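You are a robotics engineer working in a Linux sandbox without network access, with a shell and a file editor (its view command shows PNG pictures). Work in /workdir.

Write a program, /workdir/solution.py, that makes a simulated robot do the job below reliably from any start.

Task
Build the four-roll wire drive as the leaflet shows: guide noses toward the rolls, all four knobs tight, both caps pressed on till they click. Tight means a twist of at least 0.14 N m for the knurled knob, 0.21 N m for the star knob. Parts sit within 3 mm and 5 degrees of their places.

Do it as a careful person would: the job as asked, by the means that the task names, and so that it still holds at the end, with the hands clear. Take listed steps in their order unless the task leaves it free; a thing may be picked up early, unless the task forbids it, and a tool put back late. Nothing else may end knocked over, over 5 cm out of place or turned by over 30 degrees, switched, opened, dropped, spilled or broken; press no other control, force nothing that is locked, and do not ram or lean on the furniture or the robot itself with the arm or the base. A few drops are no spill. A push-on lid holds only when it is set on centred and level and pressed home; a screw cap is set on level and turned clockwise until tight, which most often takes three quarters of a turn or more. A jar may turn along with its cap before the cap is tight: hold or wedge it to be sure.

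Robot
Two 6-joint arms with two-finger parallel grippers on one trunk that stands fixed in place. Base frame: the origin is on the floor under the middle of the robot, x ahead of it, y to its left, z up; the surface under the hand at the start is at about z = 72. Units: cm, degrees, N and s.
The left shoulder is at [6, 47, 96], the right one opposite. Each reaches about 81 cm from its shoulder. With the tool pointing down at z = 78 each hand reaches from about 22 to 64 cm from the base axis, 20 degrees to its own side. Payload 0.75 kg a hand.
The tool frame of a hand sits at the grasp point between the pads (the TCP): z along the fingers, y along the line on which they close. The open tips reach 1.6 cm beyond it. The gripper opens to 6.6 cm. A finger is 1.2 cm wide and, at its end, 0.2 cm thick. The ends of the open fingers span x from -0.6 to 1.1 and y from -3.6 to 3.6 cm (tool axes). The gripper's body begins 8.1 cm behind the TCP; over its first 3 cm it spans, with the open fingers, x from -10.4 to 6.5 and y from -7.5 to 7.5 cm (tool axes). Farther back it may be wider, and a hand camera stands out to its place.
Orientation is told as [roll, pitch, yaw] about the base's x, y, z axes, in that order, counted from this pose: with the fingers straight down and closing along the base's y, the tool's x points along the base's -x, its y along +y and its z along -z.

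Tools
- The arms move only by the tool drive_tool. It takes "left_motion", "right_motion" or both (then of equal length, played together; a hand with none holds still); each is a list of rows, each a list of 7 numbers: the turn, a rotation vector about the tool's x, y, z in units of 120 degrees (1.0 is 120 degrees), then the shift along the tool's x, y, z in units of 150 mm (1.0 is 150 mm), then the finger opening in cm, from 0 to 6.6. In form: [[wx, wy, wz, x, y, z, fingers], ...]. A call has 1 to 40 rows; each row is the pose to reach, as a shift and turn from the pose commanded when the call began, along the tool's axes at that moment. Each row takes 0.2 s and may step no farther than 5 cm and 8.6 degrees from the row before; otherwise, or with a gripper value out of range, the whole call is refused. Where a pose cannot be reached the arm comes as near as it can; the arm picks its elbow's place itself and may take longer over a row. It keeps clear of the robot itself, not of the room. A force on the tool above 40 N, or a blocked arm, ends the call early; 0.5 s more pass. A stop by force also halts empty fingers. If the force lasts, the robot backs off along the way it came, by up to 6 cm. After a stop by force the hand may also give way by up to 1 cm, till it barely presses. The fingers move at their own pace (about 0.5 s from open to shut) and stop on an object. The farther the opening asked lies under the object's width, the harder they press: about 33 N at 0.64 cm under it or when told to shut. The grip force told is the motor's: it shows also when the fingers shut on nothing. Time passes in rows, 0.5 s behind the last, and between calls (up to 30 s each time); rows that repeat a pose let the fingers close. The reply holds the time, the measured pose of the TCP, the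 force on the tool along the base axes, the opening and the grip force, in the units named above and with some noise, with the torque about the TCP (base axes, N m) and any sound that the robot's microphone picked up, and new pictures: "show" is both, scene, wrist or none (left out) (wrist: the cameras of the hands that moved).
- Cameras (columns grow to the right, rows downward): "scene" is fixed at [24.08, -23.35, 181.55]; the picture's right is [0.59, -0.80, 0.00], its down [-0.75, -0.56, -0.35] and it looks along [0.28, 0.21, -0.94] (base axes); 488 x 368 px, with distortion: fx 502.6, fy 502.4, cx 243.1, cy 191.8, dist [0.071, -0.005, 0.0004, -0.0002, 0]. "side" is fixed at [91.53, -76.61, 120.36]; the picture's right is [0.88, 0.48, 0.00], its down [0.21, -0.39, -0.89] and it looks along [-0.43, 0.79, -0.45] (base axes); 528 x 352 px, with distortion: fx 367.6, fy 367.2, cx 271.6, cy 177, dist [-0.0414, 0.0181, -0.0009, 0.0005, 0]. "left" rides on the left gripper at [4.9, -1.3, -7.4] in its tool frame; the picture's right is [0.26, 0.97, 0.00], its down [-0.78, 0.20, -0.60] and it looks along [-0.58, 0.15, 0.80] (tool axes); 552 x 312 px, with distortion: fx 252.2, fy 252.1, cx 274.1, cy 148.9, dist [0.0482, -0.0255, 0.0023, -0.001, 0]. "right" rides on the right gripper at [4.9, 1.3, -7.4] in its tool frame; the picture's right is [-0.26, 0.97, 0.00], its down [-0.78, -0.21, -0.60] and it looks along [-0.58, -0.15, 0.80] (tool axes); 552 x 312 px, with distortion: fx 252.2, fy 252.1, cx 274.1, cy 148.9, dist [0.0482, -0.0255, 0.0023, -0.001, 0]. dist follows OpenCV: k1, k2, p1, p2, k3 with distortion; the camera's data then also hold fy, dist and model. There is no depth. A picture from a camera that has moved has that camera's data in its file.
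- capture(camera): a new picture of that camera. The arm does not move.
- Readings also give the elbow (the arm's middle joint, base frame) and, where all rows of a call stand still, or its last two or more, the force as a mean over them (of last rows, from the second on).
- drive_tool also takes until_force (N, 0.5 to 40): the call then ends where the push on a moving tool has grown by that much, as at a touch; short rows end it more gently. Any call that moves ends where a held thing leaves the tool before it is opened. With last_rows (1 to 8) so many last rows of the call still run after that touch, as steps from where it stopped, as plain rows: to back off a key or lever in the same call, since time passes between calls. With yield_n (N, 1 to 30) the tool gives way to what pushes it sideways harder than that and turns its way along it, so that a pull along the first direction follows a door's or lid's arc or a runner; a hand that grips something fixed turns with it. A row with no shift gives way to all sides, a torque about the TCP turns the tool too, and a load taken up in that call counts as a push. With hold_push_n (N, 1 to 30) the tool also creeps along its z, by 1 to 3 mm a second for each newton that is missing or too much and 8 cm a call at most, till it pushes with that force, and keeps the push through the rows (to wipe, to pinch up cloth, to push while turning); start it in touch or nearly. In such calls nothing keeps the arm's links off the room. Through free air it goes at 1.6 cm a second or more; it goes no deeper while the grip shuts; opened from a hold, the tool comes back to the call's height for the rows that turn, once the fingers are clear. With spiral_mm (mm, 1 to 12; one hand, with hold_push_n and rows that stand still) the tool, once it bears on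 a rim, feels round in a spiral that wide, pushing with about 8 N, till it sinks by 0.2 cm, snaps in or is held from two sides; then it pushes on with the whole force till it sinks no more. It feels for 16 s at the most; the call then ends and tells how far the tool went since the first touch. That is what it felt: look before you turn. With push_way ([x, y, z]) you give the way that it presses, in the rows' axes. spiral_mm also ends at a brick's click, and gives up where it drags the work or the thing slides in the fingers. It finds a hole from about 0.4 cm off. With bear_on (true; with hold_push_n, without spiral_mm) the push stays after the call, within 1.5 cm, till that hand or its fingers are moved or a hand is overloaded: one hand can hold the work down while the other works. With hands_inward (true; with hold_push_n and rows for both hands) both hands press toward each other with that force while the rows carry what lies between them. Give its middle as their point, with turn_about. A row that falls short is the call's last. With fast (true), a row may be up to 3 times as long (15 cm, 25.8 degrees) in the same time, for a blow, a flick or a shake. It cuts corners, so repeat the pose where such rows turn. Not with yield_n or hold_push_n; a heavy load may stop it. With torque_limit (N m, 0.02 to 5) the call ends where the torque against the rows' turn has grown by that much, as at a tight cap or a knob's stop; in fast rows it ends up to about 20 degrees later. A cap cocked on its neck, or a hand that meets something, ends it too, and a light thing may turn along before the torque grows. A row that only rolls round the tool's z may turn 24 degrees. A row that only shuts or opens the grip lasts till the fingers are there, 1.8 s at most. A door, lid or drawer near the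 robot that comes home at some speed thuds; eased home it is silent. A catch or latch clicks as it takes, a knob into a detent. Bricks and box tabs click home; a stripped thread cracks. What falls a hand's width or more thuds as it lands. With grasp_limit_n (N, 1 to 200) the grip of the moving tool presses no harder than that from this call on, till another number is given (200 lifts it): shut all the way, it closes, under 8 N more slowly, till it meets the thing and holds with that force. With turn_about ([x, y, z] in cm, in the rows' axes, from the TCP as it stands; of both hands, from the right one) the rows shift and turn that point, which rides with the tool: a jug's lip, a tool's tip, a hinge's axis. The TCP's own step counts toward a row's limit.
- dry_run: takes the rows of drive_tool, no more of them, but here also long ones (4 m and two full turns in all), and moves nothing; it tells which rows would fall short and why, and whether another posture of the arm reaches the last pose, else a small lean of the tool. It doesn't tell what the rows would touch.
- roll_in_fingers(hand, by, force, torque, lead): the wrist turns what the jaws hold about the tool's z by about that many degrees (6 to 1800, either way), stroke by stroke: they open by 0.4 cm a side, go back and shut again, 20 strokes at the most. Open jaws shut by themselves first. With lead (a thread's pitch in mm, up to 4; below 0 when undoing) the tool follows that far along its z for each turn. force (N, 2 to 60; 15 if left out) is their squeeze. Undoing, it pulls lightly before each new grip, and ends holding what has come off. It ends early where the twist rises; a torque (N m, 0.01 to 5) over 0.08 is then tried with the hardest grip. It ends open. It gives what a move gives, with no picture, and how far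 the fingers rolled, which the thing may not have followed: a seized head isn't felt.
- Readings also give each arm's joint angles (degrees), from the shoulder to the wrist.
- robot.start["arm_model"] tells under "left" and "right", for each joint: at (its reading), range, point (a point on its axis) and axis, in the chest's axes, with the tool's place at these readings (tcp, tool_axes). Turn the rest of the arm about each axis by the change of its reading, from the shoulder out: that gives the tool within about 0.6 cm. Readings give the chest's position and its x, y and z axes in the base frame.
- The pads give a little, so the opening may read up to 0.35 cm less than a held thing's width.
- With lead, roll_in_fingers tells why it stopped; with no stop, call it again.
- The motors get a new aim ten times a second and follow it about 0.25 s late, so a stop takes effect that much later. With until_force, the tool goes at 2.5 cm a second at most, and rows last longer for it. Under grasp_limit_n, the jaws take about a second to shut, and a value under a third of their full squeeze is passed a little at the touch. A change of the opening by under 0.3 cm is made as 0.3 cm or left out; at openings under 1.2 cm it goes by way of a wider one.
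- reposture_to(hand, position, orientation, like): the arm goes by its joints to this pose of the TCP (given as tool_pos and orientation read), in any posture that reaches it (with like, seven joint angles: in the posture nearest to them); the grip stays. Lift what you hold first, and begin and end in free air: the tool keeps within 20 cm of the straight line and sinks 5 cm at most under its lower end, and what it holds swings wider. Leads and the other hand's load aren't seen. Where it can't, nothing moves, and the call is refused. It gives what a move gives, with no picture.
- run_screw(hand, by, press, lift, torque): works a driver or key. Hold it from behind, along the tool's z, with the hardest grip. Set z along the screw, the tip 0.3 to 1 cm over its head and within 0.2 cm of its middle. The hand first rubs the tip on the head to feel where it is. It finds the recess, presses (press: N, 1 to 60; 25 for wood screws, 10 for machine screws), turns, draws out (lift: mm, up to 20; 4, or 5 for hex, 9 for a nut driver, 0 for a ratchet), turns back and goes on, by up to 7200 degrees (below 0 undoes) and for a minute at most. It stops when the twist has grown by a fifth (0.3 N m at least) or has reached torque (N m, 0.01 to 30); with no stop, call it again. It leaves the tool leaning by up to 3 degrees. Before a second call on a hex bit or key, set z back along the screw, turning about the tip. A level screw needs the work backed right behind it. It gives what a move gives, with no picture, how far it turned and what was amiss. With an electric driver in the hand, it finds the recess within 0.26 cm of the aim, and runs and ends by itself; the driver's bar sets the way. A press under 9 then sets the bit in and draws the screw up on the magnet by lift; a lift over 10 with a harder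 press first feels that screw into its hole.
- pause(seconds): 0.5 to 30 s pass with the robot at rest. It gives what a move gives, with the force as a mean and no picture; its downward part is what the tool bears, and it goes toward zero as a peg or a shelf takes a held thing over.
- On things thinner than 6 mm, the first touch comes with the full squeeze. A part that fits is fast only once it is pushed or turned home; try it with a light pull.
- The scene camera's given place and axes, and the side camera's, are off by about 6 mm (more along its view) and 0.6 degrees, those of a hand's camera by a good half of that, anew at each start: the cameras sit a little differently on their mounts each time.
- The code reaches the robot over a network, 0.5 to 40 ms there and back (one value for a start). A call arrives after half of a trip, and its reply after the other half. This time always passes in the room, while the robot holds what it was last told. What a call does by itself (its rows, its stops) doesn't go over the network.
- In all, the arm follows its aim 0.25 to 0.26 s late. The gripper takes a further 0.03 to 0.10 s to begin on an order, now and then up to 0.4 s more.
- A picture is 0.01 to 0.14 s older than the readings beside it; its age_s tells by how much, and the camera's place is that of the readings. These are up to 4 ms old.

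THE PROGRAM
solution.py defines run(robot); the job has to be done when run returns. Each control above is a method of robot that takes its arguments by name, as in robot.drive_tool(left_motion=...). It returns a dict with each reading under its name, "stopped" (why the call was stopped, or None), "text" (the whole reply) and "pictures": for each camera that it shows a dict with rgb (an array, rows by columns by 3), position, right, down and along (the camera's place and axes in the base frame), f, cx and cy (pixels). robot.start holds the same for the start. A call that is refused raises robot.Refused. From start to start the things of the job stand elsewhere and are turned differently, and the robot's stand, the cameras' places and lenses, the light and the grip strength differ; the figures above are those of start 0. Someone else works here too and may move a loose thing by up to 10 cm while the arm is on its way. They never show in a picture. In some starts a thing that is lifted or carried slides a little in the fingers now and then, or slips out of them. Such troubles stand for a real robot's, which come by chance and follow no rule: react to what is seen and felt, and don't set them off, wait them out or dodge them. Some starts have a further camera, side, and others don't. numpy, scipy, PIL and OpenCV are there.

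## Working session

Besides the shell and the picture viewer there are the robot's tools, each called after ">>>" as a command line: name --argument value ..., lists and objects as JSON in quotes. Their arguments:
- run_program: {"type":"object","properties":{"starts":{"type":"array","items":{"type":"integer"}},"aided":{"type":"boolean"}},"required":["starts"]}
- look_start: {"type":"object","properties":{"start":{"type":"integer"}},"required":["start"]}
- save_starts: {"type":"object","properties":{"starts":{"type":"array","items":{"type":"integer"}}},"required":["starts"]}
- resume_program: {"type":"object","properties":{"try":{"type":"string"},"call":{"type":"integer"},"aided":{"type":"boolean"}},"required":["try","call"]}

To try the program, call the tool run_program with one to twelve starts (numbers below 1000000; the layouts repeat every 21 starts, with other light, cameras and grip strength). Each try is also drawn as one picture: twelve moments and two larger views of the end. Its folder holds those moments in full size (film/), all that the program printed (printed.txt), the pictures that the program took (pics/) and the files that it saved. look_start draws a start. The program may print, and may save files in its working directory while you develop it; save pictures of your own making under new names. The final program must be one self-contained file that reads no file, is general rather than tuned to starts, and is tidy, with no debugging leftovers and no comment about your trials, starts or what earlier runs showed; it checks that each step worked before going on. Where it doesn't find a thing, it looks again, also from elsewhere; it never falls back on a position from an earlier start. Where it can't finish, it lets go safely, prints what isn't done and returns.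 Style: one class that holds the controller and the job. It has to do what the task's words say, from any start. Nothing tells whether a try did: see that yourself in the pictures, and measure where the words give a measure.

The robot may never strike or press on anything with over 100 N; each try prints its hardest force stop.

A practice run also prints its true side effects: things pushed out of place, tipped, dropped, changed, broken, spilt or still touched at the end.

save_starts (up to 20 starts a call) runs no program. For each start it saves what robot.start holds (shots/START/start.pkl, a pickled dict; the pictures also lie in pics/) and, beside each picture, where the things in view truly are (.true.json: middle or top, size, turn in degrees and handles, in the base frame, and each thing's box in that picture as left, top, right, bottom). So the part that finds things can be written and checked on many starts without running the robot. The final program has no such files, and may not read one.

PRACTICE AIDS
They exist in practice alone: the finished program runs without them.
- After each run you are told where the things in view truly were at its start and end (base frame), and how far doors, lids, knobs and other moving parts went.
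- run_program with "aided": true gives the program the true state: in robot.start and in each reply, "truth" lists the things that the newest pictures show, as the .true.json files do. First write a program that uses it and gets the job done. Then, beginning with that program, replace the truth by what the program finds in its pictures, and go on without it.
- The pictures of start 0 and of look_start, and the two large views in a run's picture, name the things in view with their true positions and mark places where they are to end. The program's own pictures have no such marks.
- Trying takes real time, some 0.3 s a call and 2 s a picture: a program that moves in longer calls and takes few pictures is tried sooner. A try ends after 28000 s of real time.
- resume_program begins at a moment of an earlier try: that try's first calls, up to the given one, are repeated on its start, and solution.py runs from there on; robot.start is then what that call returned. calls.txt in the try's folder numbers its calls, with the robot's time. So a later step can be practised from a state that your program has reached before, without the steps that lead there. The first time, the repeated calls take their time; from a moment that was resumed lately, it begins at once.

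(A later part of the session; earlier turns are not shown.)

```bash
cd /workdir && cat src/f_plan.py src/x_dev.py full.py exp33.py
```

```text
    # ------------------------------------------------------------ choosing grasps

    def obstacles(self, subject=None):
        things = [(self.plate, PLATE_BLOCKS)] + [(p.T, KINDS[p.kind].blocks) for p in self.parts if p is not subject]
        if self.leaflet is not None:
            things.append((self.leaflet, [LEAFLET_BLOCK]))
        return [(inv(T), blocks) for T, blocks in things]

    @staticmethod
    def clearance(arm, tools, opening, obstacles):
        """Room around the hand at each tool pose. What lies right under the fingertips counts less."""
        points, margins = hand_points(opening, arm.side)
        X = np.array([apply(T, points) for T in tools]) + .4 * UP
        room = X[..., 2] - TABLE
        for frame, blocks in obstacles:
            Y = apply(frame, X)
            for block in blocks:
                near = distance(Y[:, 0], block) < 16
                room[near] = np.minimum(room[near], distance(Y[near], block))
        return (room - margins).min(1)

    def rate(self, arm, tools, opening, obstacles, lift=5.):
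        """Merit of tool poses: 1 with ample room and reach, below 0 where there is none."""
        joints = [joints_for(arm, T) for T in tools]
        reach = np.array([min(reach_margin(q), reach_margin(joints_for(arm, lifted(T, lift))))
                          for q, T in zip(joints, tools)])
        merit = np.minimum((reach - 2) / 5, 1)
        good = np.flatnonzero(merit > -.5)
        if len(good):
            room = self.clearance(arm, [tools[i] for i in good], opening, obstacles)
            merit[good] = np.minimum(merit[good], (room + .1) / .55)
        return merit - .04 * np.abs(np.array(joints)[:, 3])

    def stances(self, arm, name, T, tilt, spare, obstacles, skews=(0,)):
        """For each way to hold a part that stands at T: the best merit, the tool pose and the grip's width."""
        period, best = round(KINDS[name].period / DEG) or 10, {}
        T = T if KINDS[name].period else flat(*T[:3, 3])
        for skew in skews:
            frame = T @ flat(0, 0, 0, skew * DEG)
            holds = [(heading % period, *grasp(name, heading * DEG, tilt))
                     for heading in range(0, 360, 90 if name in GUIDES else 10)
                     if abs(wrap(heading * DEG + yaw_of(frame) - self.bearing(arm, T[:3, 3]))) < 105 * DEG]
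            for width in {hold[2] for hold in holds}:
                ways, tools = zip(*[(way, frame @ hold) for way, hold, its_width in holds if its_width == width])
                merits = self.rate(arm, tools, width + spare + .04 * abs(skew), obstacles)
                for way, tool, merit in zip(ways, tools, merits - .2 * (width != KINDS[name].width) - .015 * abs(skew)):
                    if merit > best.get(way, (-9,))[0]:
                        best[way] = merit, tool, width, skew
        return best

    def plan_move(self, part, goal, arms=None):
        """The best arm and grasp for one pick and place. On the way to the table a guide may be taken askew.
        On the way to the plate a pressure arm is gripped lengthwise, or it would pivot at a touch."""
        if not upright(part.T):
            return self.plan_tip(part, arms)
        obstacles, best, name = self.obstacles(part), SimpleNamespace(merit=-9), part.kind
        skews = (0, -12, 12, -24, 24) if name in GUIDES and goal[2, 3] < TABLE + 1 else (0,)
        pivots = name == 'arm' and goal[2, 3] > TABLE + 1
        for arm in arms or self.arms:
            for tilt in np.arange(0, 55, 6) * DEG:
                puts = self.stances(arm, name, goal, tilt, .5, obstacles)
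                if max([put[0] for put in puts.values()], default=-9) + .1 <= max(best.merit, -.5):
                    continue
                picks = self.stances(arm, name, part.T, tilt, .8, obstacles, skews)
                for way in picks.keys() & puts.keys():
                    merits = picks[way][0], puts[way][0]
                    merit = min(merits) + .1 * max(merits) - .25 * abs(tilt - 12 * DEG)
                    merit -= pivots * 1.5 * max(abs(np.cos(way * DEG)) - .3, 0)
                    if merit > best.merit:
                        _, tool, width, skew = picks[way]
                        best = SimpleNamespace(merit=merit, part=part, arm=arm, goal=goal, pick=tool, width=width,
                                               skew=skew * DEG)
        return best

    def free_spots(self, part):
        """Places on the table between the robot and the plate with room for a part and the fingers."""
        spots = np.array([(x, y, TABLE) for x in np.arange(31, 46, 2.) for y in np.arange(-20, 21, 2.)])
        room = np.min([distance(apply(frame, spots + .1 * UP), block)
                       for frame, blocks in self.obstacles(part) for block in blocks], 0)
        return spots[room > (9 if part.kind == 'arm' else 5)]

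    def leaning_merits(self, arm, spots, tilts, obstacles):
        """Frames at free places, turned several ways, and the merit of the hand at each tilt in each of them."""
        frames = [flat(*spot, self.bearing(arm, spot) + turn * DEG)
                  for spot in spots[::len(spots) // 20 + 1] for turn in range(-90, 91, 30)]
        merits = []
        for R in (hand_axes(0, tilt) for tilt in tilts):
            tools = np.array(frames) @ pose(.85 * UP - R @ PAD, R)
            wrists = tools[:, :2, 3] - arm.links[-1] * tools[:, :2, 2]
            merits.append(np.minimum(self.rate(arm, tools, 4, obstacles), np.hypot(*wrists.T) - TRUNK_ROOM))
        return frames, np.array(merits)

    def plan_tip(self, part, arms=None):
        """The best arm, grasp and free place to tip a fallen part toward upright, by picking it with the hand leaning
        one way and setting it down with the hand leaning the other. At worst it is only moved to where that can be."""
        name, obstacles, best = part.kind, self.obstacles(part), SimpleNamespace(merit=-9)
        tilts = np.arange(-40, 55, 5) * DEG
        for arm in arms or self.arms:
            frames, puts = self.leaning_merits(arm, self.free_spots(part), tilts, obstacles)
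            for tool, width in (hold for tilt in tilts for hold in tipping_grasps(name, part.T, tilt)):
                pick, held = self.rate(arm, [tool], width + .8, obstacles)[0], inv(tool) @ part.T
                for tilt, put in zip(tilts, puts) if pick > best.merit else ():
                    T = pose(R=hand_axes(0, tilt) @ held[:3, :3])
                    rest = at_rest(name, T)
                    short, gain = np.arccos(min(unspun(name, T)[2, :3] @ rest[2, :3], 1)), rest[2, 2] - part.T[2, 2]
                    onward = 1 if upright(rest) else puts[1 if rest[0, 2] > 0 else -3]
                    merits = np.minimum(put, pick) - 1.2 * short
                    merits = (merits - .1 * (1 - np.clip(onward, -1, 1)) if gain > .3 else
                              np.minimum(merits, .05 * np.minimum(merits, onward)))
                    if merits.max() > best.merit and short < 20 * DEG and gain > -.1:
                        best = SimpleNamespace(merit=merits.max(), part=part, arm=arm, pick=tool, width=width, skew=0.,
                                               goal=grounded(name, frames[merits.argmax()] @ T))
        return best

    def plan_relay(self, part, goal):
        """First leg of a move in two legs, by way of a free place on the table."""
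        home, spots, options = part.T, self.free_spots(part), []
        turns = range(-180, 180, 30) if KINDS[part.kind].period > 2 else (0, 20, 40) if KINDS[part.kind].period else (0,)
        for y in (0, -8, 8):
            spot = spots[np.linalg.norm(spots[:, :2] - (38, y), axis=1).argmin()]
            for turn in turns:
                part.T = flat(*spot, turn * DEG)
                options.append((self.plan_move(part, goal).merit, part.T))
        part.T, best = home, SimpleNamespace(merit=-9)
        for onward, T in sorted(options, key=lambda option: -option[0]):
            if onward > best.merit + .05:
                plan = self.plan_move(part, T)
                plan.merit = min(plan.merit, onward)
                best = max(best, plan, key=lambda p: p.merit)
        return best

    def plan_leg(self, name, goal):
        """The next pick and place that brings a part of this kind to the goal, or nearer to it."""
        loose = self.loose(name)
        plan = max((self.plan_move(part, goal) for part in loose), key=lambda p: p.merit)
        for part in loose:
            if plan.merit < .3 and upright(part.T):
                relay = self.plan_relay(part, goal)
                plan = relay if relay.merit > plan.merit + .15 else plan
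        if plan.merit < -.3:
            plan = self.plan_clearing(loose[0])
        if plan.merit < -.3:
            raise RuntimeError('no hand can get at it')
        return plan

    def plan_clearing(self, part):
        """The move that takes the nearest neighbour of a hemmed-in part to a free place."""
        def room(other):
            return cdist(hull_of(other.kind, other.T), hull_of(part.kind, part.T)).min()

        other = min((p for p in self.parts if p is not part and not p.placed), key=room, default=None)
        if other is None or room(other) > 6:
            return SimpleNamespace(merit=-9)
        spots = self.free_spots(other)
        spots = spots[np.linalg.norm(spots - part.T[:3, 3], axis=1) > 11]
        plans = [self.plan_move(other, flat(*spot, yaw_of(other.T))) for spot in spots[::len(spots) // 5 + 1]]
        return max(plans, key=lambda plan: plan.merit, default=SimpleNamespace(merit=-9))

    def best_seat(self, arm, goals, least=-.45):
        """Among the goals and their like by symmetry, the one that the hand best reaches with its part."""
        period = KINDS[arm.part.kind].period or 10 * DEG
        seats = [goal @ flat(0, 0, 0, turn) for goal in goals for turn in np.arange(0, 2 * np.pi - .01, period)]
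        merits = self.rate(arm, [seat @ inv(arm.held) for seat in seats], arm.width + .5, self.obstacles(arm.part))
        say('seat merit %.2f' % merits.max())
        return seats[merits.argmax()] if merits.max() > least else None

    def plan_strokes(self, part):
        """Arm, tilt and the headings between which the hand can turn a knob on its seat the farthest."""
        obstacles, axis, best = self.obstacles(part), pose(part.T[:3, 3]), SimpleNamespace(worth=-9)
        for arm in self.arms:
            headings = self.bearing(arm, axis[:3, 3]) + np.arange(-90, 91, 4) * DEG
            for tilt in np.r_[0:42:6, 42:55:3] * DEG:
                tools = [axis @ grasp(part.kind, heading, tilt)[0] for heading in headings]
                merits = self.rate(arm, tools, KINDS[part.kind].width + 1, obstacles, 1.)
                for least in (.1, -.1, -.3):
                    for first, last in np.flatnonzero(np.diff(np.r_[0, merits > least, 0])).reshape(-1, 2):
                        middle, half = (headings[first] + headings[last - 1]) / 2, min((last - 1 - first) * 2, 55) * DEG
                        worth = half - .15 * tilt + 5 * least
                        if half > 7 * DEG and worth > best.worth:
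                            best = SimpleNamespace(worth=worth, arm=arm, tilt=tilt, middle=middle, half=half)
        if best.worth == -9:
            raise RuntimeError('no hand has room to turn it')
        return best


import os, pickle, base64, zlib
np.set_printoptions(precision=2,suppress=True,linewidth=220,floatmode='fixed')
def say(*a):
    if 'TAP' in globals():
        with open('say.txt','a') as f: print('[%d %.0fs]'%(len(TAP.log)-1,TAP.W.reply['time']),*a,file=f)
    else: print(*a)
def extra(W): return [l for l in W.reply['text'].split('\n') if not l.startswith(('left_','right_','time','chest','truth')) and 'joints allow' not in l]
def truth_near(W,T): return [(t['name'][:7],t['centre'],t['yaw'],t['tilt']) for t in W.reply.get('truth',[]) if np.hypot(*(t['centre'][:2]-T[:2,3]))<4.5 and abs(t['foot_top_z'][0]-T[2,3]-.4)<.9]
def truth_of(W,p): return [(t['centre'],t['tilt']) for t in W.reply.get('truth',[]) if KIND[t['name']]==p.kind and np.hypot(*(t['centre'][:2]-p.T[:2,3]))<5]
KIND={'motor pinion':'pinion','inlet wire guide':'inlet','middle wire guide':'middle','outlet wire guide':'outlet','drive gear':'gear','drive roll':'drive','pressure arm':'arm','pressure roll':'press','knurled knob':'knurl','star knob':'star','axle cap':'cap'}
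def truepose(t):
    k=KIND[t['name']];T=flat(*t['centre'][:2],t['foot_top_z'][0],(t['yaw']+90)*DEG)
    return T@pose({'inlet':(0,.65,0),'outlet':(0,-.65,0),'arm':(-3.45,0,0)}.get(k,(0,0,0)))
def sh(T): return np.r_[T[:3,3],Rotation.from_matrix(T[:3,:3]).as_euler('xyz',degrees=True)]
class Tap:
    def __init__(s,robot): s._r=robot;s.start=robot.start;s.Refused=robot.Refused;s.log=[('old',{},{},None)]*globals().get('CALL0',0)+[('start',{},robot.start,None)];s.W=None;s.truth={};s.states={}
    def __getattr__(s,name):
        f=getattr(s._r,name)
        def call(**k):
            W=s.W
            if s.log[-1][2].get('pictures') or name=='capture' or k.get('show'): s.states.setdefault(len(s.log)-1,s.state())
            o=f(**k);slim=dict(o,text='\n'.join(extra(SimpleNamespace(reply=o))),pictures={c:{a:b for a,b in p.items() if a!='rgb'} for c,p in (o.get('pictures') or {}).items()})
            for c,p in (o.get('pictures') or {}).items(): os.makedirs('my',exist_ok=True);cv2.imwrite(f'my/{len(s.log):03d}_{c}.png',np.uint8(p['rgb'])[...,::-1])
            if 'truth' in o: slim['truth']=pickle.dumps(o['truth'])
            s.log.append((name,{a:np.float32(b) if 'motion' in a else b for a,b in k.items()},slim,dict(cal=W.calibration.copy(),parts=[(p.kind,p.T.copy()) for p in W.parts],held=[a.part and (a.part.kind,a.held.copy()) for a in W.arms],cmd=[a.command.copy() for a in W.arms],way=[a.way.copy() for a in W.arms],note=getattr(W,'stage',''))))
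            if 'heard' in o.get('text',''): say('HEARD',[l for l in o['text'].split('\n') if 'heard' in l])
            if o.get('stopped') or 'out of reach' in o.get('text','') : say('STOPPED',o.get('stopped'),[l for l in o['text'].split('\n') if 'reach' in l])
            return o
        return call
    def state(s): return pickle.dumps({k:v for k,v in vars(s.W).items() if k not in ('robot','reply','trace','reference') and not callable(v)})
    def mark(s,label=''):
        s.states[len(s.log)-1]=s.state();print('== mark',len(s.log)-1,label,'t',s.W.reply['time'])
    def save(s): pickle.dump(s.log,open('log.pkl','wb'));pickle.dump(s.states,open('states.pkl','wb'))
def begin(robot,state=None):
    R=globals()['TAP']=Tap(robot)
    if state is None: W=WireDrive(R)
    else:
        W=WireDrive.__new__(WireDrive);vars(W).update(pickle.loads(zlib.decompress(base64.b64decode(state))));W.robot=R;W.reply=robot.start;W.trace=[]
    R.W=W;return R,W
def run(robot):
    R,W=begin(robot,globals().get('STATE'))
    try: experiment(R,W)
    except Exception:
        import traceback;print(traceback.format_exc())
    R.mark('end');R.save()
def experiment(R,W): W.build()
def scene(W):
    for arm in W.arms: W.park(arm)
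    o=W.robot.capture(camera='scene');W.truth=o['truth'];return make_view(o['pictures']['scene'])
def experiment(R,W):
    W.set_up()
    rng=np.random.default_rng(int(abs(R.start['right_tool_pos'][0]*100+R.start['left_tool_pos'][1]*1000)))
    k=int(rng.choice([0,0,2,3,4,6,8,9,10,12,14,15,16]));say('STAGE',k)
    def tighten(part): part.T=lifted(part.T,THREADS[part.kind][0]-.05)
    W.tighten=tighten
    for name,slot in STEPS[:k]:
        if not W.mount(name,slot): return
    n=0
    for j,(name,slot) in enumerate((STEPS[k:]+STEPS[:k])):
        if n>=7 or not W.loose(name) and W.surveyed: continue
        for again in range(3):
          try:
            goal=W.plate@pose(slot);W.stage='ref';before=scene(W);i0=len(R.log)-1
            arm=W.fetch(name,goal);part=arm.part;seat=W.best_seat(arm,[goal],-9);W.make_room(arm);W.stage='drop '+name
            low=j==0 and rng.random()<.3
            end=lifted(seat@inv(arm.held),KINDS[name].entry+1.);top=[lifted(T,max(0,CARRY_HEIGHT-T[2,3])) for T in (W.tool(arm),end)]
            path=W.straight(arm,W.tool(arm),top[0],2.);path+=W.curved(arm,path[-1],joints_for(arm,top[1]))
            if low: path+=W.straight(arm,top[1],end,2.)
            over=[i for i,q in enumerate(path) if distance(apply(inv(W.plate),(*tool_at(arm,q)[:2,3],76)),PLATE_BLOCKS[0])<-.5]
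            r=len(path)-1 if low else int(rng.choice(over[:max(1,len(over)-1)]));path+=path[-1:]*4
            arm.part=None;W.parts=[p for p in W.parts if p is not part];W.follow(arm,path,[0]*r+[arm.width+1]*(len(path)-r))
            if W.reply['stopped']: W.fingers(arm,arm.width+1)
            W.glide(arm,lifted(W.tool(arm),4),2.);W.fingers(arm,6.6)
            after=scene(W);i1=len(R.log)-1
            a,b=(np.log(cv2.GaussianBlur(v.rgb,(0,0),1)+8) for v in (before,after));d=b-a;d-=np.median(d,(0,1))
            g=cv2.GaussianBlur(np.linalg.norm(d,axis=2),(0,0),3)*paint(after,[apply(W.plate,corners((2,0,9,10,0,0,1)))])
            y,x=np.unravel_index(g.argmax(),g.shape);c=on_level(after,(x,y),TABLE+PLATE_HEIGHT+1)[0]+W.plate[:3,3]-W.plate_guess[:3,3]
            ts=[t for t in W.truth if KIND[t['name']]==name and t['centre'][2]>77 and np.hypot(*(t['centre'][:2]-c[:2]))<5]
            say('FALL',name,i0,i1,low,'change %.2f'%g.max(),c,[(t['centre'],t['tilt']) for t in ts])
            if g.max()<.12:
                W.last_places.append(W.plate[:2,3]);W.missing=lambda:Counter([name]*(not any(p.fallen for p in W.parts)));W.survey();del W.missing
                continue
            n+=1;fake=SimpleNamespace(T=flat(*c[:2],c[2]-1));W.stage='close '+name
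            for arm,turns in ((W.left,(-30,40)),(W.right,(-40,30))):
                for turn in turns:
                    W.overlook(arm,fake,W.bearing(arm,c)+np.array([1,.7,.4])*turn*DEG);say('CLOSE',name)
            W.missing=lambda:Counter();W.last_places=[];del W.missing
            break
          except (RuntimeError,LookupError,ValueError) as e:
            say('SETBACK',name,e);W.empty_hands();W.last_places=[]
            if not W.loose(name): break
```

```bash
cd /workdir && sed -n 1,300p src/g_job.py
```

```text
    # ------------------------------------------------------------ finding the parts

    def loose(self, name):
        return [part for part in self.parts if part.kind == name and not part.placed]

    def missing(self):
        return Counter(name for name, _ in STEPS) - Counter(part.kind for part in self.parts)

    def forget(self, part):
        self.parts = [other for other in self.parts if other is not part]
        self.last_places.append(part.T[:2, 3])

    def toned(self, view, subject=None):
        """The view with its tones, and with all known things but its subject masked."""
        view = self.among(view, subject)
        view.blockers += self.fixtures()
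        read_tones(view)
        return view

    def survey_poses(self, cells):
        """Poses high over the table, each with its arm and the cells that its camera would see."""
        fixtures = self.fixtures(1.)
        for arm in self.arms:
            for x, y, tilt, turn in np.ndindex(4, 6, 2, 2):
                target = np.array([36 + 10 * x, (9 * y - 4) * arm.side, TABLE])
                T = self.viewpoint(arm, target, self.bearing(arm, target) * (.3 + .5 * turn), -14 * tilt * DEG, 30)
                if reach_margin(joints_for(arm, T)) > 6:
                    view = SimpleNamespace(T=T @ arm.mount, **arm.lens)
                    eye = view.T[:3, 3]
                    steep = np.linalg.norm(cells - eye, axis=1) < 1.55 * (eye[2] - TABLE)
                    blocked = hidden(cells, eye, fixtures + self.finger_solids(T, 6.6, .6))
                    yield arm, T, in_frame(view, cells, 22) & steep & ~blocked

    def take_stock(self, clues, fallen):
        """Add the missing parts from the clues, those with the most support first."""
        middles = np.array([middle_of(name, T) for _, name, T in clues]).reshape(-1, 3)
        alike = (cdist(middles, middles) < 1.5) & np.equal.outer(*[[clue[1] for clue in clues]] * 2)
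        scores = np.array([clue[0] for clue in clues])
        support = alike @ scores + scores
        for i in np.argsort(-support):
            _, name, T = clues[i]
            room = min(distance(apply(frame, (*middles[i, :2], TABLE + .3)), block)
                       for frame, blocks in self.obstacles() for block in blocks)
            if support[i] > .15 and name in self.missing() and room > .7 - .4 * fallen:
                self.parts.append(SimpleNamespace(kind=name, T=T, placed=False, fallen=fallen, support=support[i], nose=.5))

    def survey(self):
        """Look over the table, always where least has been seen, until every part is accounted for.
        A part that has gone astray may have fallen over."""
        cells = np.array([(x, y, TABLE + 1) for x in range(24, 79, 2) for y in range(-58, 59, 2)])
        kinds, fallen, self.surveyed = self.missing(), self.surveyed, True
        need = np.exp(-(np.abs((cells[:, :2] - (52, 0)) / (24, 46)) ** 4).sum(1))
        for place in self.last_places:
            need += 20 * np.exp(-(np.linalg.norm(cells[:, :2] - place, axis=1) / 10) ** 2)
        poses, known, clues, arm = list(self.survey_poses(cells)), self.parts, [], self.right
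        for _ in range(24):
            arm, T, seen = poses.pop(np.argmax([need[seen].sum() * (1 + .5 * (its is arm)) for its, _, seen in poses]))
            self.make_room(arm)
            self.travel(arm, T, 88., grips=6.6, rest=1, show='wrist')
            self.parts = list(known)
            clues += spot_parts(self.toned(self.look(arm)), kinds, fallen)
            need[seen] *= .2
            self.take_stock(clues, fallen)
            doubtful = [part.T[:2, 3] for part in self.parts[len(known):] if part.support < .35]
            say('survey', arm.name, T[:3, 3], len(self.parts), np.array([p.support for p in self.parts[len(known):]]))
            if not self.missing():
                if not doubtful:
                    break
                for place in doubtful:
                    need += 3 * np.exp(-(np.linalg.norm(cells[:, :2] - place, axis=1) / 4) ** 2)
        self.last_places = []

    def find_part(self, part, views, reach, turns=(0,)):
        """Fit a part near where it is thought to stand, searching in the last of the views."""
        views, name, fits = [self.among(view, part) for view in views], part.kind, []
        guesses = [turned(name, part.T, turn * DEG) for turn in turns]
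        for T in search_pose(views[-1], part_model(name), guesses, reach)[:3]:
            fits.append(fit_resting(views, name, T, .2, (5, 3, 2), at_rest(name, lifted(T, part.T[2, 3] - T[2, 3]))))
        return best_fit(fits)

    def overlook(self, arm, part, headings, steepest=-6):
        """Look at a part from near by: steeply, and from the first of the headings that the arm can take."""
        middle, obstacles = part.T[:3, 3] + part.T[:3, 2], self.obstacles()
        poses = [self.viewpoint(arm, middle, heading, tilt * DEG, distance)
                 for heading in headings for tilt in range(steepest, 49, 6) for distance in (16, 19)]
        merits = self.rate(arm, poses, 6.6, obstacles)
        self.make_room(arm)
        self.reach(arm, poses[np.argmax(np.minimum(merits, .6))], grips=6.6, show='wrist')
        return self.look(arm)

    def examine(self, part):
        """Tell how a part lies that may have fallen over, looking from more sides while that is unclear."""
        name, arm = part.kind, self.left if part.T[1, 3] > 0 else self.right
        poses = list(rest_poses(name, middle_of(name, part.T), True))
        axes, scores = np.array([T[:3, 2] for T in poses]), np.zeros(len(poses))
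        for count, side in enumerate((-45, 45, 0, -80, 80)):
            headings = self.bearing(arm, part.T[:3, 3]) + side * DEG * np.array([1, .7, .4])
            view = self.toned(self.overlook(arm, part, headings, 18 if count > 1 else -6), part)
            fits = [weigh_pose(view, name, T) for T in poses]
            scores += [fit.score for fit in fits]
            best = scores.argmax()
            lead = scores[best] - scores[axes @ axes[best] < .75].max()
            say('examine', name, axes[best], 'lead %.2f share %.2f like %.2f' % (lead, fits[best].share, fits[best].like), truth_of(self, part))
            if count and lead > .25:
                break
        if scores[best] < .6 * (count + 1):
            self.parts = [other for other in self.parts if other.placed]
            raise RuntimeError('it is not where it was seen')
        part.T, part.fallen = fits[best].T, False

    def inspect(self, plan):
        """Find the plan's part from near by, and a guide's nose, if need be from other sides; returns the view."""
        arm, part = plan.arm, plan.part
        turns = range(-30, 31, 6) if KINDS[part.kind].period or part.kind == 'star' or not upright(part.T) else (0,)
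        for sides in ((0,), (60, -60, 30, -30), (-60, 60, -30, 30)):
            view = self.overlook(arm, part, heading_of(plan.pick) + np.multiply(sides, DEG))
            fit = best_fit([self.find_part(part, [view], 40, np.add(turns, half))
                            for half in ((0, 180) if part.kind == 'arm' else (0,))])
            toned = self.toned(view, part)
            like = likeness(toned, part.kind, fit.T)[0]
            say('first', round(fit.share, 2), fit.count, round(like, 2), sh(inv(part.T) @ fit.T))
            if fit.share < .5 or like < .03:
                self.forget(part)
                raise RuntimeError('it is not where it was seen')
            part.T, end = fit.T, upright(fit.T) and NOSE.get(part.kind)
            if end:
                part.nose += nose_sign(toned, part.T, end) - nose_sign(toned, part.T, -end)
                say('nose %.2f' % part.nose)
                if part.nose < 0:
                    part.T, part.nose = turned(part.kind, part.T, np.pi), -part.nose
            if not end or part.nose > 1.2:
                break
        return view

    # ------------------------------------------------------------ picking up

    def pick(self, plan, first):
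        arm, part = plan.arm, plan.part
        planned, opening = part.T, plan.width + 1.4 + 2.2 * abs(plan.skew)
        self.reach(arm, lifted(plan.pick, headroom(part, plan.pick) + .6), grips=opening, show='wrist')
        second = self.look(arm)
        fit = fit_resting([self.among(view, part) for view in (first, second)], part.kind, part.T, .3, (6, 4, 3, 2))
        say('second', round(fit.share, 2), fit.count, sh(inv(part.T) @ fit.T))
        if fit.share < .65:  # where the two views disagree, the nearer one counts
            alone = self.find_part(part, [second], 16)
            say('alone', round(alone.share, 2), alone.count, sh(inv(part.T) @ alone.T))
            fit = alone if alone.share > .82 else fit
        if fit.share < .5:
            raise RuntimeError('it is not seen between the fingers')
        part.T, round_ = fit.T, not KINDS[part.kind].period and abs(fit.T[2, 2]) > .9
        goal = (pose(part.T[:3, 3] - planned[:3, 3]) if round_ else part.T @ inv(planned)) @ plan.pick
        arm.square, self.sounds = inv(goal) @ part.T @ flat(0, 0, 0, plan.skew), ''
        self.grip(arm, part, goal, plan.width, 2.2 * abs(plan.skew))

    def grip(self, arm, part, goal, width, slack=0.):
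        """Bring the open fingers down to a pose beside a part and shut them on it."""
        above, opening = lifted(goal, headroom(part, goal) + .4), arm.grip
        miss = self.hover(arm, above, arm.square[:3, 3], .12, 3)
        self.slide(arm, lifted(above, miss[2]), goal, 6)
        say('down miss', self.tool(arm)[:3, 3] - goal[:3, 3])
        if self.tool(arm)[2, 3] > goal[2, 3] + .45:
            raise RuntimeError('the fingers did not get down beside it')
        self.fingers(arm, 0)
        say('width', arm.width, self.reply[arm.name + '_finger_force'], self.tool(arm)[:3, 3] - goal[:3, 3])
        if not -.45 < arm.width - width < .25 + slack:
            self.fingers(arm, opening)
            raise RuntimeError('the grip has the wrong width')
        arm.part, arm.held = part, self.between_pads(arm, inv(self.tool(arm)) @ part.T)

    def fetch(self, name, goal):
        """Take a part of this kind in a grip that suits the goal, by way of the table if need be."""
        for _ in range(9):
            if self.last_places or not self.loose(name):
                self.survey()
            if not self.loose(name):
                self.parts = [part for part in self.parts if part.placed]
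                raise LookupError('it is nowhere to be seen')
            for part in self.loose(name):
                if part.fallen:
                    self.examine(part)
            rough = self.plan_leg(name, goal)
            self.stage = 'pick ' + name
            view = self.inspect(rough)
            plan = self.plan_move(rough.part, rough.goal, [rough.arm])
            say('plan', rough.part.kind, rough.arm.name, 'relay' * (rough.goal is not goal), 'tip' * (not upright(rough.part.T)), '%.2f %.2f' % (rough.merit, plan.merit))
            if plan.merit > min(rough.merit - .2, .3):
                self.pick(plan, view)
                if plan.goal is goal:
                    return plan.arm
                self.stage = 'relay ' + name
                plan.part.fallen = not upright(plan.part.T)
                self.put_down(plan.arm, [plan.goal])
        raise RuntimeError('no grip suits its place')

    @staticmethod
    def between_pads(arm, held):
        """A pose in the hand as the pads allow it: centred between them and pivoted only about their axis."""
        turn = held[:3, :3] @ arm.square[:3, :3].T
        return pose((held[0, 3], arm.square[1, 3], held[2, 3]),
                    about(1, np.arctan2(turn[0, 2] - turn[2, 0], turn[0, 0] + turn[2, 2])) @ arm.square[:3, :3])

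    @staticmethod
    def hold_errors(arm):
        """The ways in which the held part may lie off its pose in the hand, as columns in its own axes."""
        name, across = arm.part.kind, arm.held[1, :3] * (1, 1, 0)
        axes, pad = np.c_[np.cross(across, UP), across, UP], UP * (KINDS[name].low + .4)
        ways = np.block([[axes, np.cross(pad, axes.T).T], [0 * axes, axes]])
        return ways * spread((.25, .04, .25), (.6, 3, .5 if name in GUIDES else 4))

    # ------------------------------------------------------------ lining up

    def side_view(self, worker):
        """Pose from which the free hand's camera best sees the held part across the working camera's view."""
        arm, tool, part = self.other(worker), self.tool(worker), worker.part
        point = part.T[:3, 3]
        own = (tool @ worker.mount)[:2, 3] - point[:2]
        busy = np.vstack([apply(lifted(tool, dz), hand_points(worker.width, worker.side)[0]) for dz in (0, -3)])
        solids = self.finger_solids(tool, worker.width) + self.solids(part)
        poses = [self.viewpoint(arm, point, self.bearing(arm, point) + turn * DEG, tilt * DEG, distance)
                 for turn in range(-45, 46, 15) for tilt in (32, 42) for distance in (20, 23, 26, 30)]
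        best = None, 0
        for T, merit in zip(poses, self.rate(arm, poses, 6.6, self.obstacles())):
            if merit > .4 and cdist(apply(T, hand_points(6.6, arm.side)[0]), busy).min() > 3.5:
                eye = (T @ arm.mount)[:3, 3]
                way = eye - point
                across = abs(own[0] * way[1] - own[1] * way[0]) / np.linalg.norm(own) / np.linalg.norm(way)
                E, own_solids = part_edges(part.kind, apply(inv(part.T), eye))
                E = E[~hidden(E[:, :3], apply(inv(part.T), eye), own_solids)]
                worth = across * (~hidden(apply(part.T, E[:, :3]), eye, solids)).sum() ** .5 / np.linalg.norm(way)
                if worth > best[1]:
                    best = T, worth
        return best[0]

    def anchor(self, view):
        """Correct a view's pose by the plate in it."""
        fit = fit_pose([self.among(view)], plate_model, self.plate, spread(.1, .2), (4, 3, 2))
        say('plate', view.arm.name, round(fit.share, 2), fit.count, sh(inv(self.plate) @ fit.T))
        if fit.share > .6:
            view.T = self.plate @ inv(fit.T) @ view.T
        return view

    def both_views(self, arm):
        """Pictures of the free hand's camera, brought to the side if it can be, and of the working hand's."""
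        other = self.other(arm)
        side = self.side_view(arm) if other.parked and arm.part else None
        if side is not None:
            self.travel(other, side, grips=6.6, rest=1, show='wrist')
        return [self.anchor(self.look(one)) for one in (other, arm) if not one.parked]

    def measure_hold(self, arm, views, suspect):
        """See how the part lies in the hand, searching wider if it may have slid."""
        part, errors, model = arm.part, self.hold_errors(arm), part_model(arm.part.kind)
        hand, tool = views[-1].T @ inv(arm.mount), views[-1].tool
        guess, prior = hand @ arm.held, hand @ self.between_pads(arm, arm.held)
        views = [self.among(view, part) for view in views]
        fit = fit_pose(views, model, guess, errors, (7, 5, 3, 2), prior)
        say('hold', round(fit.share, 2), fit.count, sh(inv(guess) @ fit.T), sh(inv(tool) @ fit.T)[:3])
        if fit.share < (.8 if suspect else .66):
            shifts = np.linspace(-2.4, 2.4, 5)
            starts = [prior @ step(errors @ (x, 0, z, 0, pivot, 0)) for x in shifts for z in shifts for pivot in (-4, 0, 4)]
            wide = best_fit([fit_pose(views, model, T, errors, (5, 3, 2)) for T in starts])
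            say('wide', round(wide.share, 2), wide.count, sh(inv(guess) @ wide.T))
            fit = wide if wide.share > max(fit.share + .12, .66) else fit
        if fit.share > .5:
            arm.held, part.T = inv(tool) @ fit.T, fit.T
        return fit.share > .5

    def on_axle(self, seat, name, views):
        """The seat of a part that goes on a pressure arm's axle, moved to where that axle is seen."""
        base = min((part for part in self.parts if part.kind == name), key=lambda p: np.linalg.norm(gap(seat, p.T)[:3]))
        fit = fit_pose([self.among(view, base) for view in views], part_model(name), base.T,
                       spread((.1, .15, .03), (.2, .2, 2)), (4, 3, 2))
        say('base', round(fit.share, 2), fit.count, sh(inv(base.T) @ fit.T))
        if fit.share > .6:
            base.T = flat(*fit.T[:2, 3], base.T[2, 3], yaw_of(fit.T))
        return pose(np.r_[base.T[:2, 3] - seat[:2, 3], 0]) @ seat

    # ------------------------------------------------------------ setting down

    @staticmethod
    def height(arm, seat):
        return arm.part.T[2, 3] - seat[2, 3]

    def lower(self, arm, seat, depth=0.):
        """Lower the held part toward its seat in short steps until it is there or stops; its height is returned."""
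        goal = seat @ inv(arm.held)
        while True:
            before = self.height(arm, seat)
            after = max(before - .5, depth - .3)
            self.slide(arm, lifted(goal, before), lifted(goal, after), 3)
            height = self.height(arm, seat)
            say('  h %.2f' % after, sh(inv(seat) @ arm.part.T), self.reply[arm.name + '_force'])
            if height < depth + .1 or before - height < .15:
                return height

    def relax(self, arm):
        """Take the load off an arm whose part bears on something."""
        arm.way = np.zeros(6)
        self.send(arm, [self.aim(arm, arm.q, 0)] * 2)
```

```bash
cd /workdir && sed -n 301,600p src/g_job.py
```

```text
    def let_go(self, arm, T):
        """Open as wide as there is room and rise, leaving the part at the pose T."""
        self.relax(arm)
        part, tool, opening = arm.part, self.tool(arm), arm.width + .85
        part.T, arm.part = T, None
        way_up, obstacles = [lifted(tool, dz) for dz in range(4)], self.obstacles(part)
        for _ in range(3):
            opening += .6 * (self.clearance(arm, way_up, opening + .6, obstacles).min() > .2)
        self.fingers(arm, min(opening, 6.6))
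        say('release', opening, self.tool(arm)[:3, 3] - tool[:3, 3])
        self.glide(arm, lifted(tool, KINDS[part.kind].height + 1.5))

    def put_down(self, arm, goals):
        """Set the held part on the table, at the best of the goals or else at any free place."""
        part, name = arm.part, arm.part.kind
        seat = self.best_seat(arm, goals) if goals else None
        if seat is None:
            spots, level = self.free_spots(part), pose(R=at_rest(name, part.T)[:3, :3])
            spots = spots[np.argsort(np.linalg.norm(spots[:, :2] - (38, 4 * arm.side), axis=1))[:40:4]]
            turns = range(0, 360, 20) if KINDS[name].period or not upright(level) else (0,)
            seat = self.best_seat(arm, [grounded(name, flat(*spot, turn * DEG) @ level)
                                        for spot in spots for turn in turns], -np.inf)
        self.make_room(arm)
        self.reach(arm, lifted(seat @ inv(arm.held), 1.2))
        self.lower(arm, seat, -.5)
        self.let_go(arm, grounded(name, at_rest(name, part.T)))

    def seek_hole(self, arm):
        """Feel round under a light push. The search has to end in a stop, which alone tells where the command is."""
        way = forward(arm, arm.command)[:3, :3].T @ -UP
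        self.send(arm, [arm.command] * 2, hold_push_n=6, push_way=way.tolist(), spiral_mm=3)
        if not self.reply['stopped']:
            self.slide(arm, self.tool(arm), lifted(self.tool(arm), -1), 12, until_force=1)

    def sink(self, arm, seat, point, drop, swing):
        """Lower the held part a little while the wrist alone draws one of its points over the seat and stirs it."""
        tool, J = self.tool(arm), forward(arm, arm.q, True)[1][:, 3:5]
        levers = J[:2] + np.cross(J[3:].T, apply(arm.part.T, point) - tool[:3, 3]).T[:2]
        miss = (apply(arm.part.T, point) - apply(seat, point))[:2]
        rows = np.arange(1, 41 if swing else 4)[:, None]
        track = -miss * max(1 - .05 / np.linalg.norm(miss), 0) * np.minimum(rows / 2, 1)
        sway = np.linalg.solve(levers, track.T).T + swing * np.sin(2 * np.pi * rows / (8, 10)) / np.linalg.norm(levers, axis=0)
        self.slide(arm, tool, lifted(tool, -drop), len(rows), sway)

    def feel_in(self, arm, seat, aside):
        """Come down over the seat and sink onto it. Where the part bears, it is stirred and then led in a spiral."""
        name = arm.part.kind
        depth = THREADS[name][0] if name in THREADS else CAP_REST if name == 'cap' else 0.
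        point = np.array([(STUD_X + PIN_X) / 2 - AXLE_X if name == 'arm' else 0, 0, 0])
        outward, along = (about(2, a)[:, 0] for a in (self.bearing(arm, seat[:3, 3]), heading_of(self.tool(arm))))
        aim = pose(aside * along - .04 * outward) @ seat  # a part that bears is pushed outward
        self.hover(arm, lifted(aim @ inv(arm.held), KINDS[name].entry + .4), apply(arm.held, point), .1)
        stalls, load, idle = 0, 0., self.reply[arm.name + '_force'][2]
        for _ in range(20):
            before = self.height(arm, seat)
            if stalls == 0:
                self.sink(arm, aim, point, min(.35 if name == 'arm' else .5, before - depth + .25), 0)
            elif stalls < 3 or name == 'arm':
                self.sink(arm, aim, point, np.clip((2.5 - load) / 6, -.3, .3), .12 + .04 * stalls)
            else:
                self.seek_hole(arm)
            height, load = self.height(arm, seat), self.reply[arm.name + '_force'][2] - idle
            miss = np.linalg.norm((apply(arm.part.T, point) - apply(seat, point))[:2])
            say('  h', stalls, sh(inv(seat) @ arm.part.T), '%.2f' % miss, self.reply[arm.name + '_force'], '%.1f' % load)
            if height < depth + (.17 if stalls else .1) or miss > .6:
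                return miss < .45
            stalls = stalls + 1 if before - height < (.25 if load > 3 else .12) else 0
            if stalls > 4:
                break
        return False

    def insert(self, arm, goal):
        """Bring the held part onto its seat, lining it up anew whenever it does not go on; the seat is returned."""
        part, name, seat, least = arm.part, arm.part.kind, None, -.45
        for attempt, aside in enumerate((0, 0, .12, -.12, 0, .2, -.2)):
            if seat is None:
                seat = self.best_seat(arm, [goal], least)
                if seat is None:
                    break
                self.make_room(arm)
                self.stage = 'over ' + name
                self.reach(arm, lifted(seat @ inv(arm.held), KINDS[name].entry + 1.))
            views = self.both_views(arm)
            if not self.measure_hold(arm, views, attempt > 0):
                break
            if name in ('press', 'cap'):
                seat = self.on_axle(seat, 'arm' if name == 'press' else 'press', views)
            merit = self.rate(arm, [seat @ inv(arm.held)], arm.width + .5, self.obstacles(part))[0]
            if merit < least:
                seat = None
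                continue
            least = max(least, min(merit - .2, 0))
            self.stage = 'insert ' + name
            if self.feel_in(arm, seat, aside) and self.secure(arm, seat) or not self.draw_off(arm, seat):
                say('seated', attempt, sh(inv(seat) @ part.T), truth_near(self, seat))
                return seat
        raise RuntimeError('it did not go onto its place')

    def draw_off(self, arm, seat):
        """Lift the held part straight off its seat; False if it holds fast there."""
        self.relax(arm)
        rise = KINDS[arm.part.kind].entry + 1. - self.height(arm, seat)
        return not self.clicked(arm.part) and self.glide(arm, lifted(self.tool(arm), rise), until_force=22)

    def secure(self, arm, seat):
        """Before the fingers open: a cap has to click, a knob to take on its thread, and a pressure arm, which can
        pivot in the fingers unfelt, to be seen on its seat."""
        if arm.part.kind == 'cap':
            return self.press_home(arm, seat)
        if arm.part.kind == 'arm':
            seen = self.measure_hold(arm, self.both_views(arm), True)
            say('home', seen, sh(inv(seat) @ arm.part.T))
            return seen and (np.abs(gap(seat, arm.part.T)) < spread(.3, 4)).all()
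        return arm.part.kind not in THREADS or self.start_thread(arm, seat)

    # ------------------------------------------------------------ the caps

    def clicked(self, part):
        return part.kind == 'cap' and ('snap' in self.sounds or 'click' in self.sounds)

    def press_home(self, arm, seat):
        """Press the cap straight down, harder step by step, till it clicks; between tries it may level itself."""
        for _ in range(3):
            for _ in range(16):
                felt = np.array(self.reply.get(arm.name + '_mean force', self.reply[arm.name + '_force']))
                say('push', felt, sh(inv(seat) @ arm.part.T), truth_near(self, seat)[-1:])
                if self.clicked(arm.part) or np.linalg.norm(felt) > 32:
                    break
                torques = forward(arm, arm.q, True)[1][:3].T @ np.r_[.5 * felt[:2], -3.] / 100
                self.send(arm, [arm.command + GIVE * torques] * 2)
            self.relax(arm)
            if self.clicked(arm.part):
                return True
            self.send(arm, [arm.command] * 4, [arm.width + .7] * 2 + [0] * 2)
        return False

    # ------------------------------------------------------------ the knobs

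    def start_thread(self, arm, seat):
        """Give the held knob a first turn and try it with a light pull."""
        axis, tool, arm.trim = pose(seat[:3, 3]), self.tool(arm), np.zeros(6)

        def at(angle, dz):
            return axis @ flat(0, 0, dz, angle * DEG) @ inv(axis) @ tool

        angles = np.arange(-20, 21, 4)
        merits = self.rate(arm, [at(a, 0) for a in angles], arm.width, self.obstacles(arm.part), 1.)
        first, *_, last = angles[(merits > min(merits[5] - .2, 0)) | (np.abs(angles) < 5)]
        turn = [at(a, -.3) for a in np.r_[last * ease(4), last + (first - last) * ease(8)]]
        self.follow(arm, [joints_for(arm, T) for T in turn])
        before = arm.part.T[2, 3]
        self.follow(arm, [joints_for(arm, at(first, dz)) for dz in (.2, .4, .6, .6)])
        rise = arm.part.T[2, 3] - before
        self.follow(arm, [joints_for(arm, at(first, dz)) for dz in (.3, 0, -.1)])
        say('thread', first, last, 'rise %.2f' % rise)
        return rise < .3

    def twist(self, arm, axis):
        """Torque on the hand about an upright axis, in N m."""
        lever = (self.tool(arm)[:3, 3] - axis) / 100
        return self.reply[arm.name + '_torque'][2] + np.cross(lever, self.reply[arm.name + '_force'])[2]

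    def tighten(self, part):
        """Run a knob down its thread stroke by stroke, then nip it up in small steps till the twist is high enough."""
        plan, (rest, pitch, tight) = self.plan_strokes(part), THREADS[part.kind]
        arm, axis, shape = plan.arm, part.T[:3, 3], KINDS[part.kind]
        say('strokes', arm.name, plan.tilt / DEG, plan.middle / DEG, plan.half / DEG)

        def at(angle):
            hold = grasp(part.kind, plan.middle + angle, plan.tilt)[0]
            return pose(axis + UP * max(rest - part.turns * pitch, .1)) @ hold

        def position():
            return wrap(heading_of(self.tool(arm)) - plan.middle)

        def sweep(end):
            start = position()
            angles = start + (end - start) * glide_in(int(abs(end - start) / (6 * DEG)) + 2)
            return [joints_for(arm, at(angle)) for angle in angles]

        def take_hold(angle):
            path = [arm.q] + sweep(angle)
            self.follow(arm, path + path[-1:] * 2, [shape.width + 1.] * (len(path) + 1) + [0])
            if arm.width < shape.width - .6:
                raise RuntimeError('the fingers missed it')
            return position()

        self.make_room(arm)
        self.reach(arm, lifted(at(0), shape.height + .3), grips=shape.width + 1.)
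        miss = self.hover(arm, lifted(at(0), shape.height), np.zeros(3), .15, 2)
        self.slide(arm, lifted(at(0), shape.height + miss[2]), at(0))
        arm.trim, idle, gained, margin = np.zeros(6), [.1], 0., .12
        while gained < tight + margin:
            if part.turns > 12:
                raise RuntimeError('it turns without getting tight')
            start = take_hold(plan.half)
            free = self.follow(arm, sweep(-plan.half), torque_limit=tight + .11)
            part.turns += max(start - position(), 10 * DEG) / (2 * np.pi)
            say('stroke', free, 'turns %.2f' % part.turns, 'twist %.2f' % self.twist(arm, axis),
                self.reply[arm.name + '_force'], arm.width, truth_near(self, part.T))
            if free and self.twist(arm, axis) < np.median(idle) + tight:
                idle.append(self.twist(arm, axis))
                continue
            start, twists = take_hold(min(plan.half, 14 * DEG)), [0.]
            for angle in np.arange(start, -min(plan.half, 14 * DEG), -1.5 * DEG):
                self.follow(arm, [joints_for(arm, at(angle))] * 2)
                twists.append(self.twist(arm, axis) - np.median(idle))
                gained = max(gained, np.mean(twists[-2:]))
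                say(' nip %.1f %.1f twist %.2f idle %.2f' % (angle / DEG, position() / DEG, twists[-1], np.median(idle)), truth_near(self, part.T))
                if gained > tight + .1 or twists[-1] > tight + .25:
                    break
            margin = max(margin - .02, .04)
        self.fingers(arm, shape.width + 1.)
        say('opened', truth_near(self, part.T))
        self.follow(arm, sweep(0))
        self.glide(arm, lifted(self.tool(arm), shape.height + 1.5))
        say('risen', truth_near(self, part.T))

    # ------------------------------------------------------------ the job

    def confirm(self, arm, part):
        """Whether a part that has been let go is seen on its seat, at the first or at a second look."""
        for second in (False, True):
            views = ([self.anchor(self.overlook(arm, part, heading_of(self.tool(arm)) + np.array([0, 30, -30]) * DEG))]
                     if second else self.both_views(arm)[::-1])
            fit = self.find_part(part, views, 6)
            say('confirm', second, round(fit.share, 2), fit.count, sh(inv(part.T) @ fit.T), truth_near(self, part.T))
            if fit.share > .56 and np.abs(gap(part.T, fit.T)[:3]).max() < .3:
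                return True
        return False

    def place(self, name, goal):
        """Fetch a part and leave it on its seat; one that is not seen to sit there is taken up and set again."""
        arm = self.fetch(name, goal)
        part = arm.part
        for attempt in range(3):
            seat, tool, width = self.insert(arm, goal), self.tool(arm), arm.width
            self.stage = 'release ' + name
            self.let_go(arm, seat)
            if name in THREADS or name == 'cap' or self.confirm(arm, part):
                break
            if attempt == 2:
                print(f'{NAMES[name]}: felt to be seated, but not seen clearly')
                break
            self.stage = 'regrip ' + name
            self.reach(arm, lifted(tool, KINDS[name].height + 1.), grips=width + 1.1)
            self.grip(arm, part, tool, width + .15)
            self.draw_off(arm, seat)
        part.placed, part.turns = True, 0.
        return part

    def mount(self, name, slot):
        """One step of the leaflet, begun anew after any setback."""
        part, patience = None, 10
        while patience > 0:
            try:
                part = part or self.place(name, self.plate @ pose(slot))
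                if name in THREADS:
                    self.stage = 'tighten ' + name
                    self.tighten(part)
                return True
            except (RuntimeError, LookupError, self.robot.Refused) as setback:
                print(f'{NAMES[name]}: {setback}')
                say('SETBACK', name, setback)
                self.stage = 'recover ' + name
                self.empty_hands()
                patience -= 5 if isinstance(setback, LookupError) else 1
        return False

    def empty_hands(self):
        """Put down what a hand still holds, and lift the fingers clear."""
        for arm in self.arms:
            try:
                if arm.part:
                    self.make_room(arm)
                    self.put_down(arm, [])
                elif not arm.parked:
                    self.fingers(arm, max(arm.grip, arm.width + .8))
                    self.glide(arm, lifted(self.tool(arm), np.clip(CARRY_HEIGHT - self.tool(arm)[2, 3], 0, 5)))
            except (RuntimeError, self.robot.Refused) as setback:
                print(f'{arm.name} hand: {setback}')

    def build(self):
        steps = list(STEPS)
        if self.set_up():
            while steps and self.mount(*steps[0]):
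                say('DONE', steps[0][0], self.reply['time'])
                steps.pop(0)
        for arm in self.arms:
            self.park(arm)
        if steps:
            print('Not done:', ', '.join(NAMES[name] for name, _ in steps))
        else:
            print('The wire drive is built.')
```

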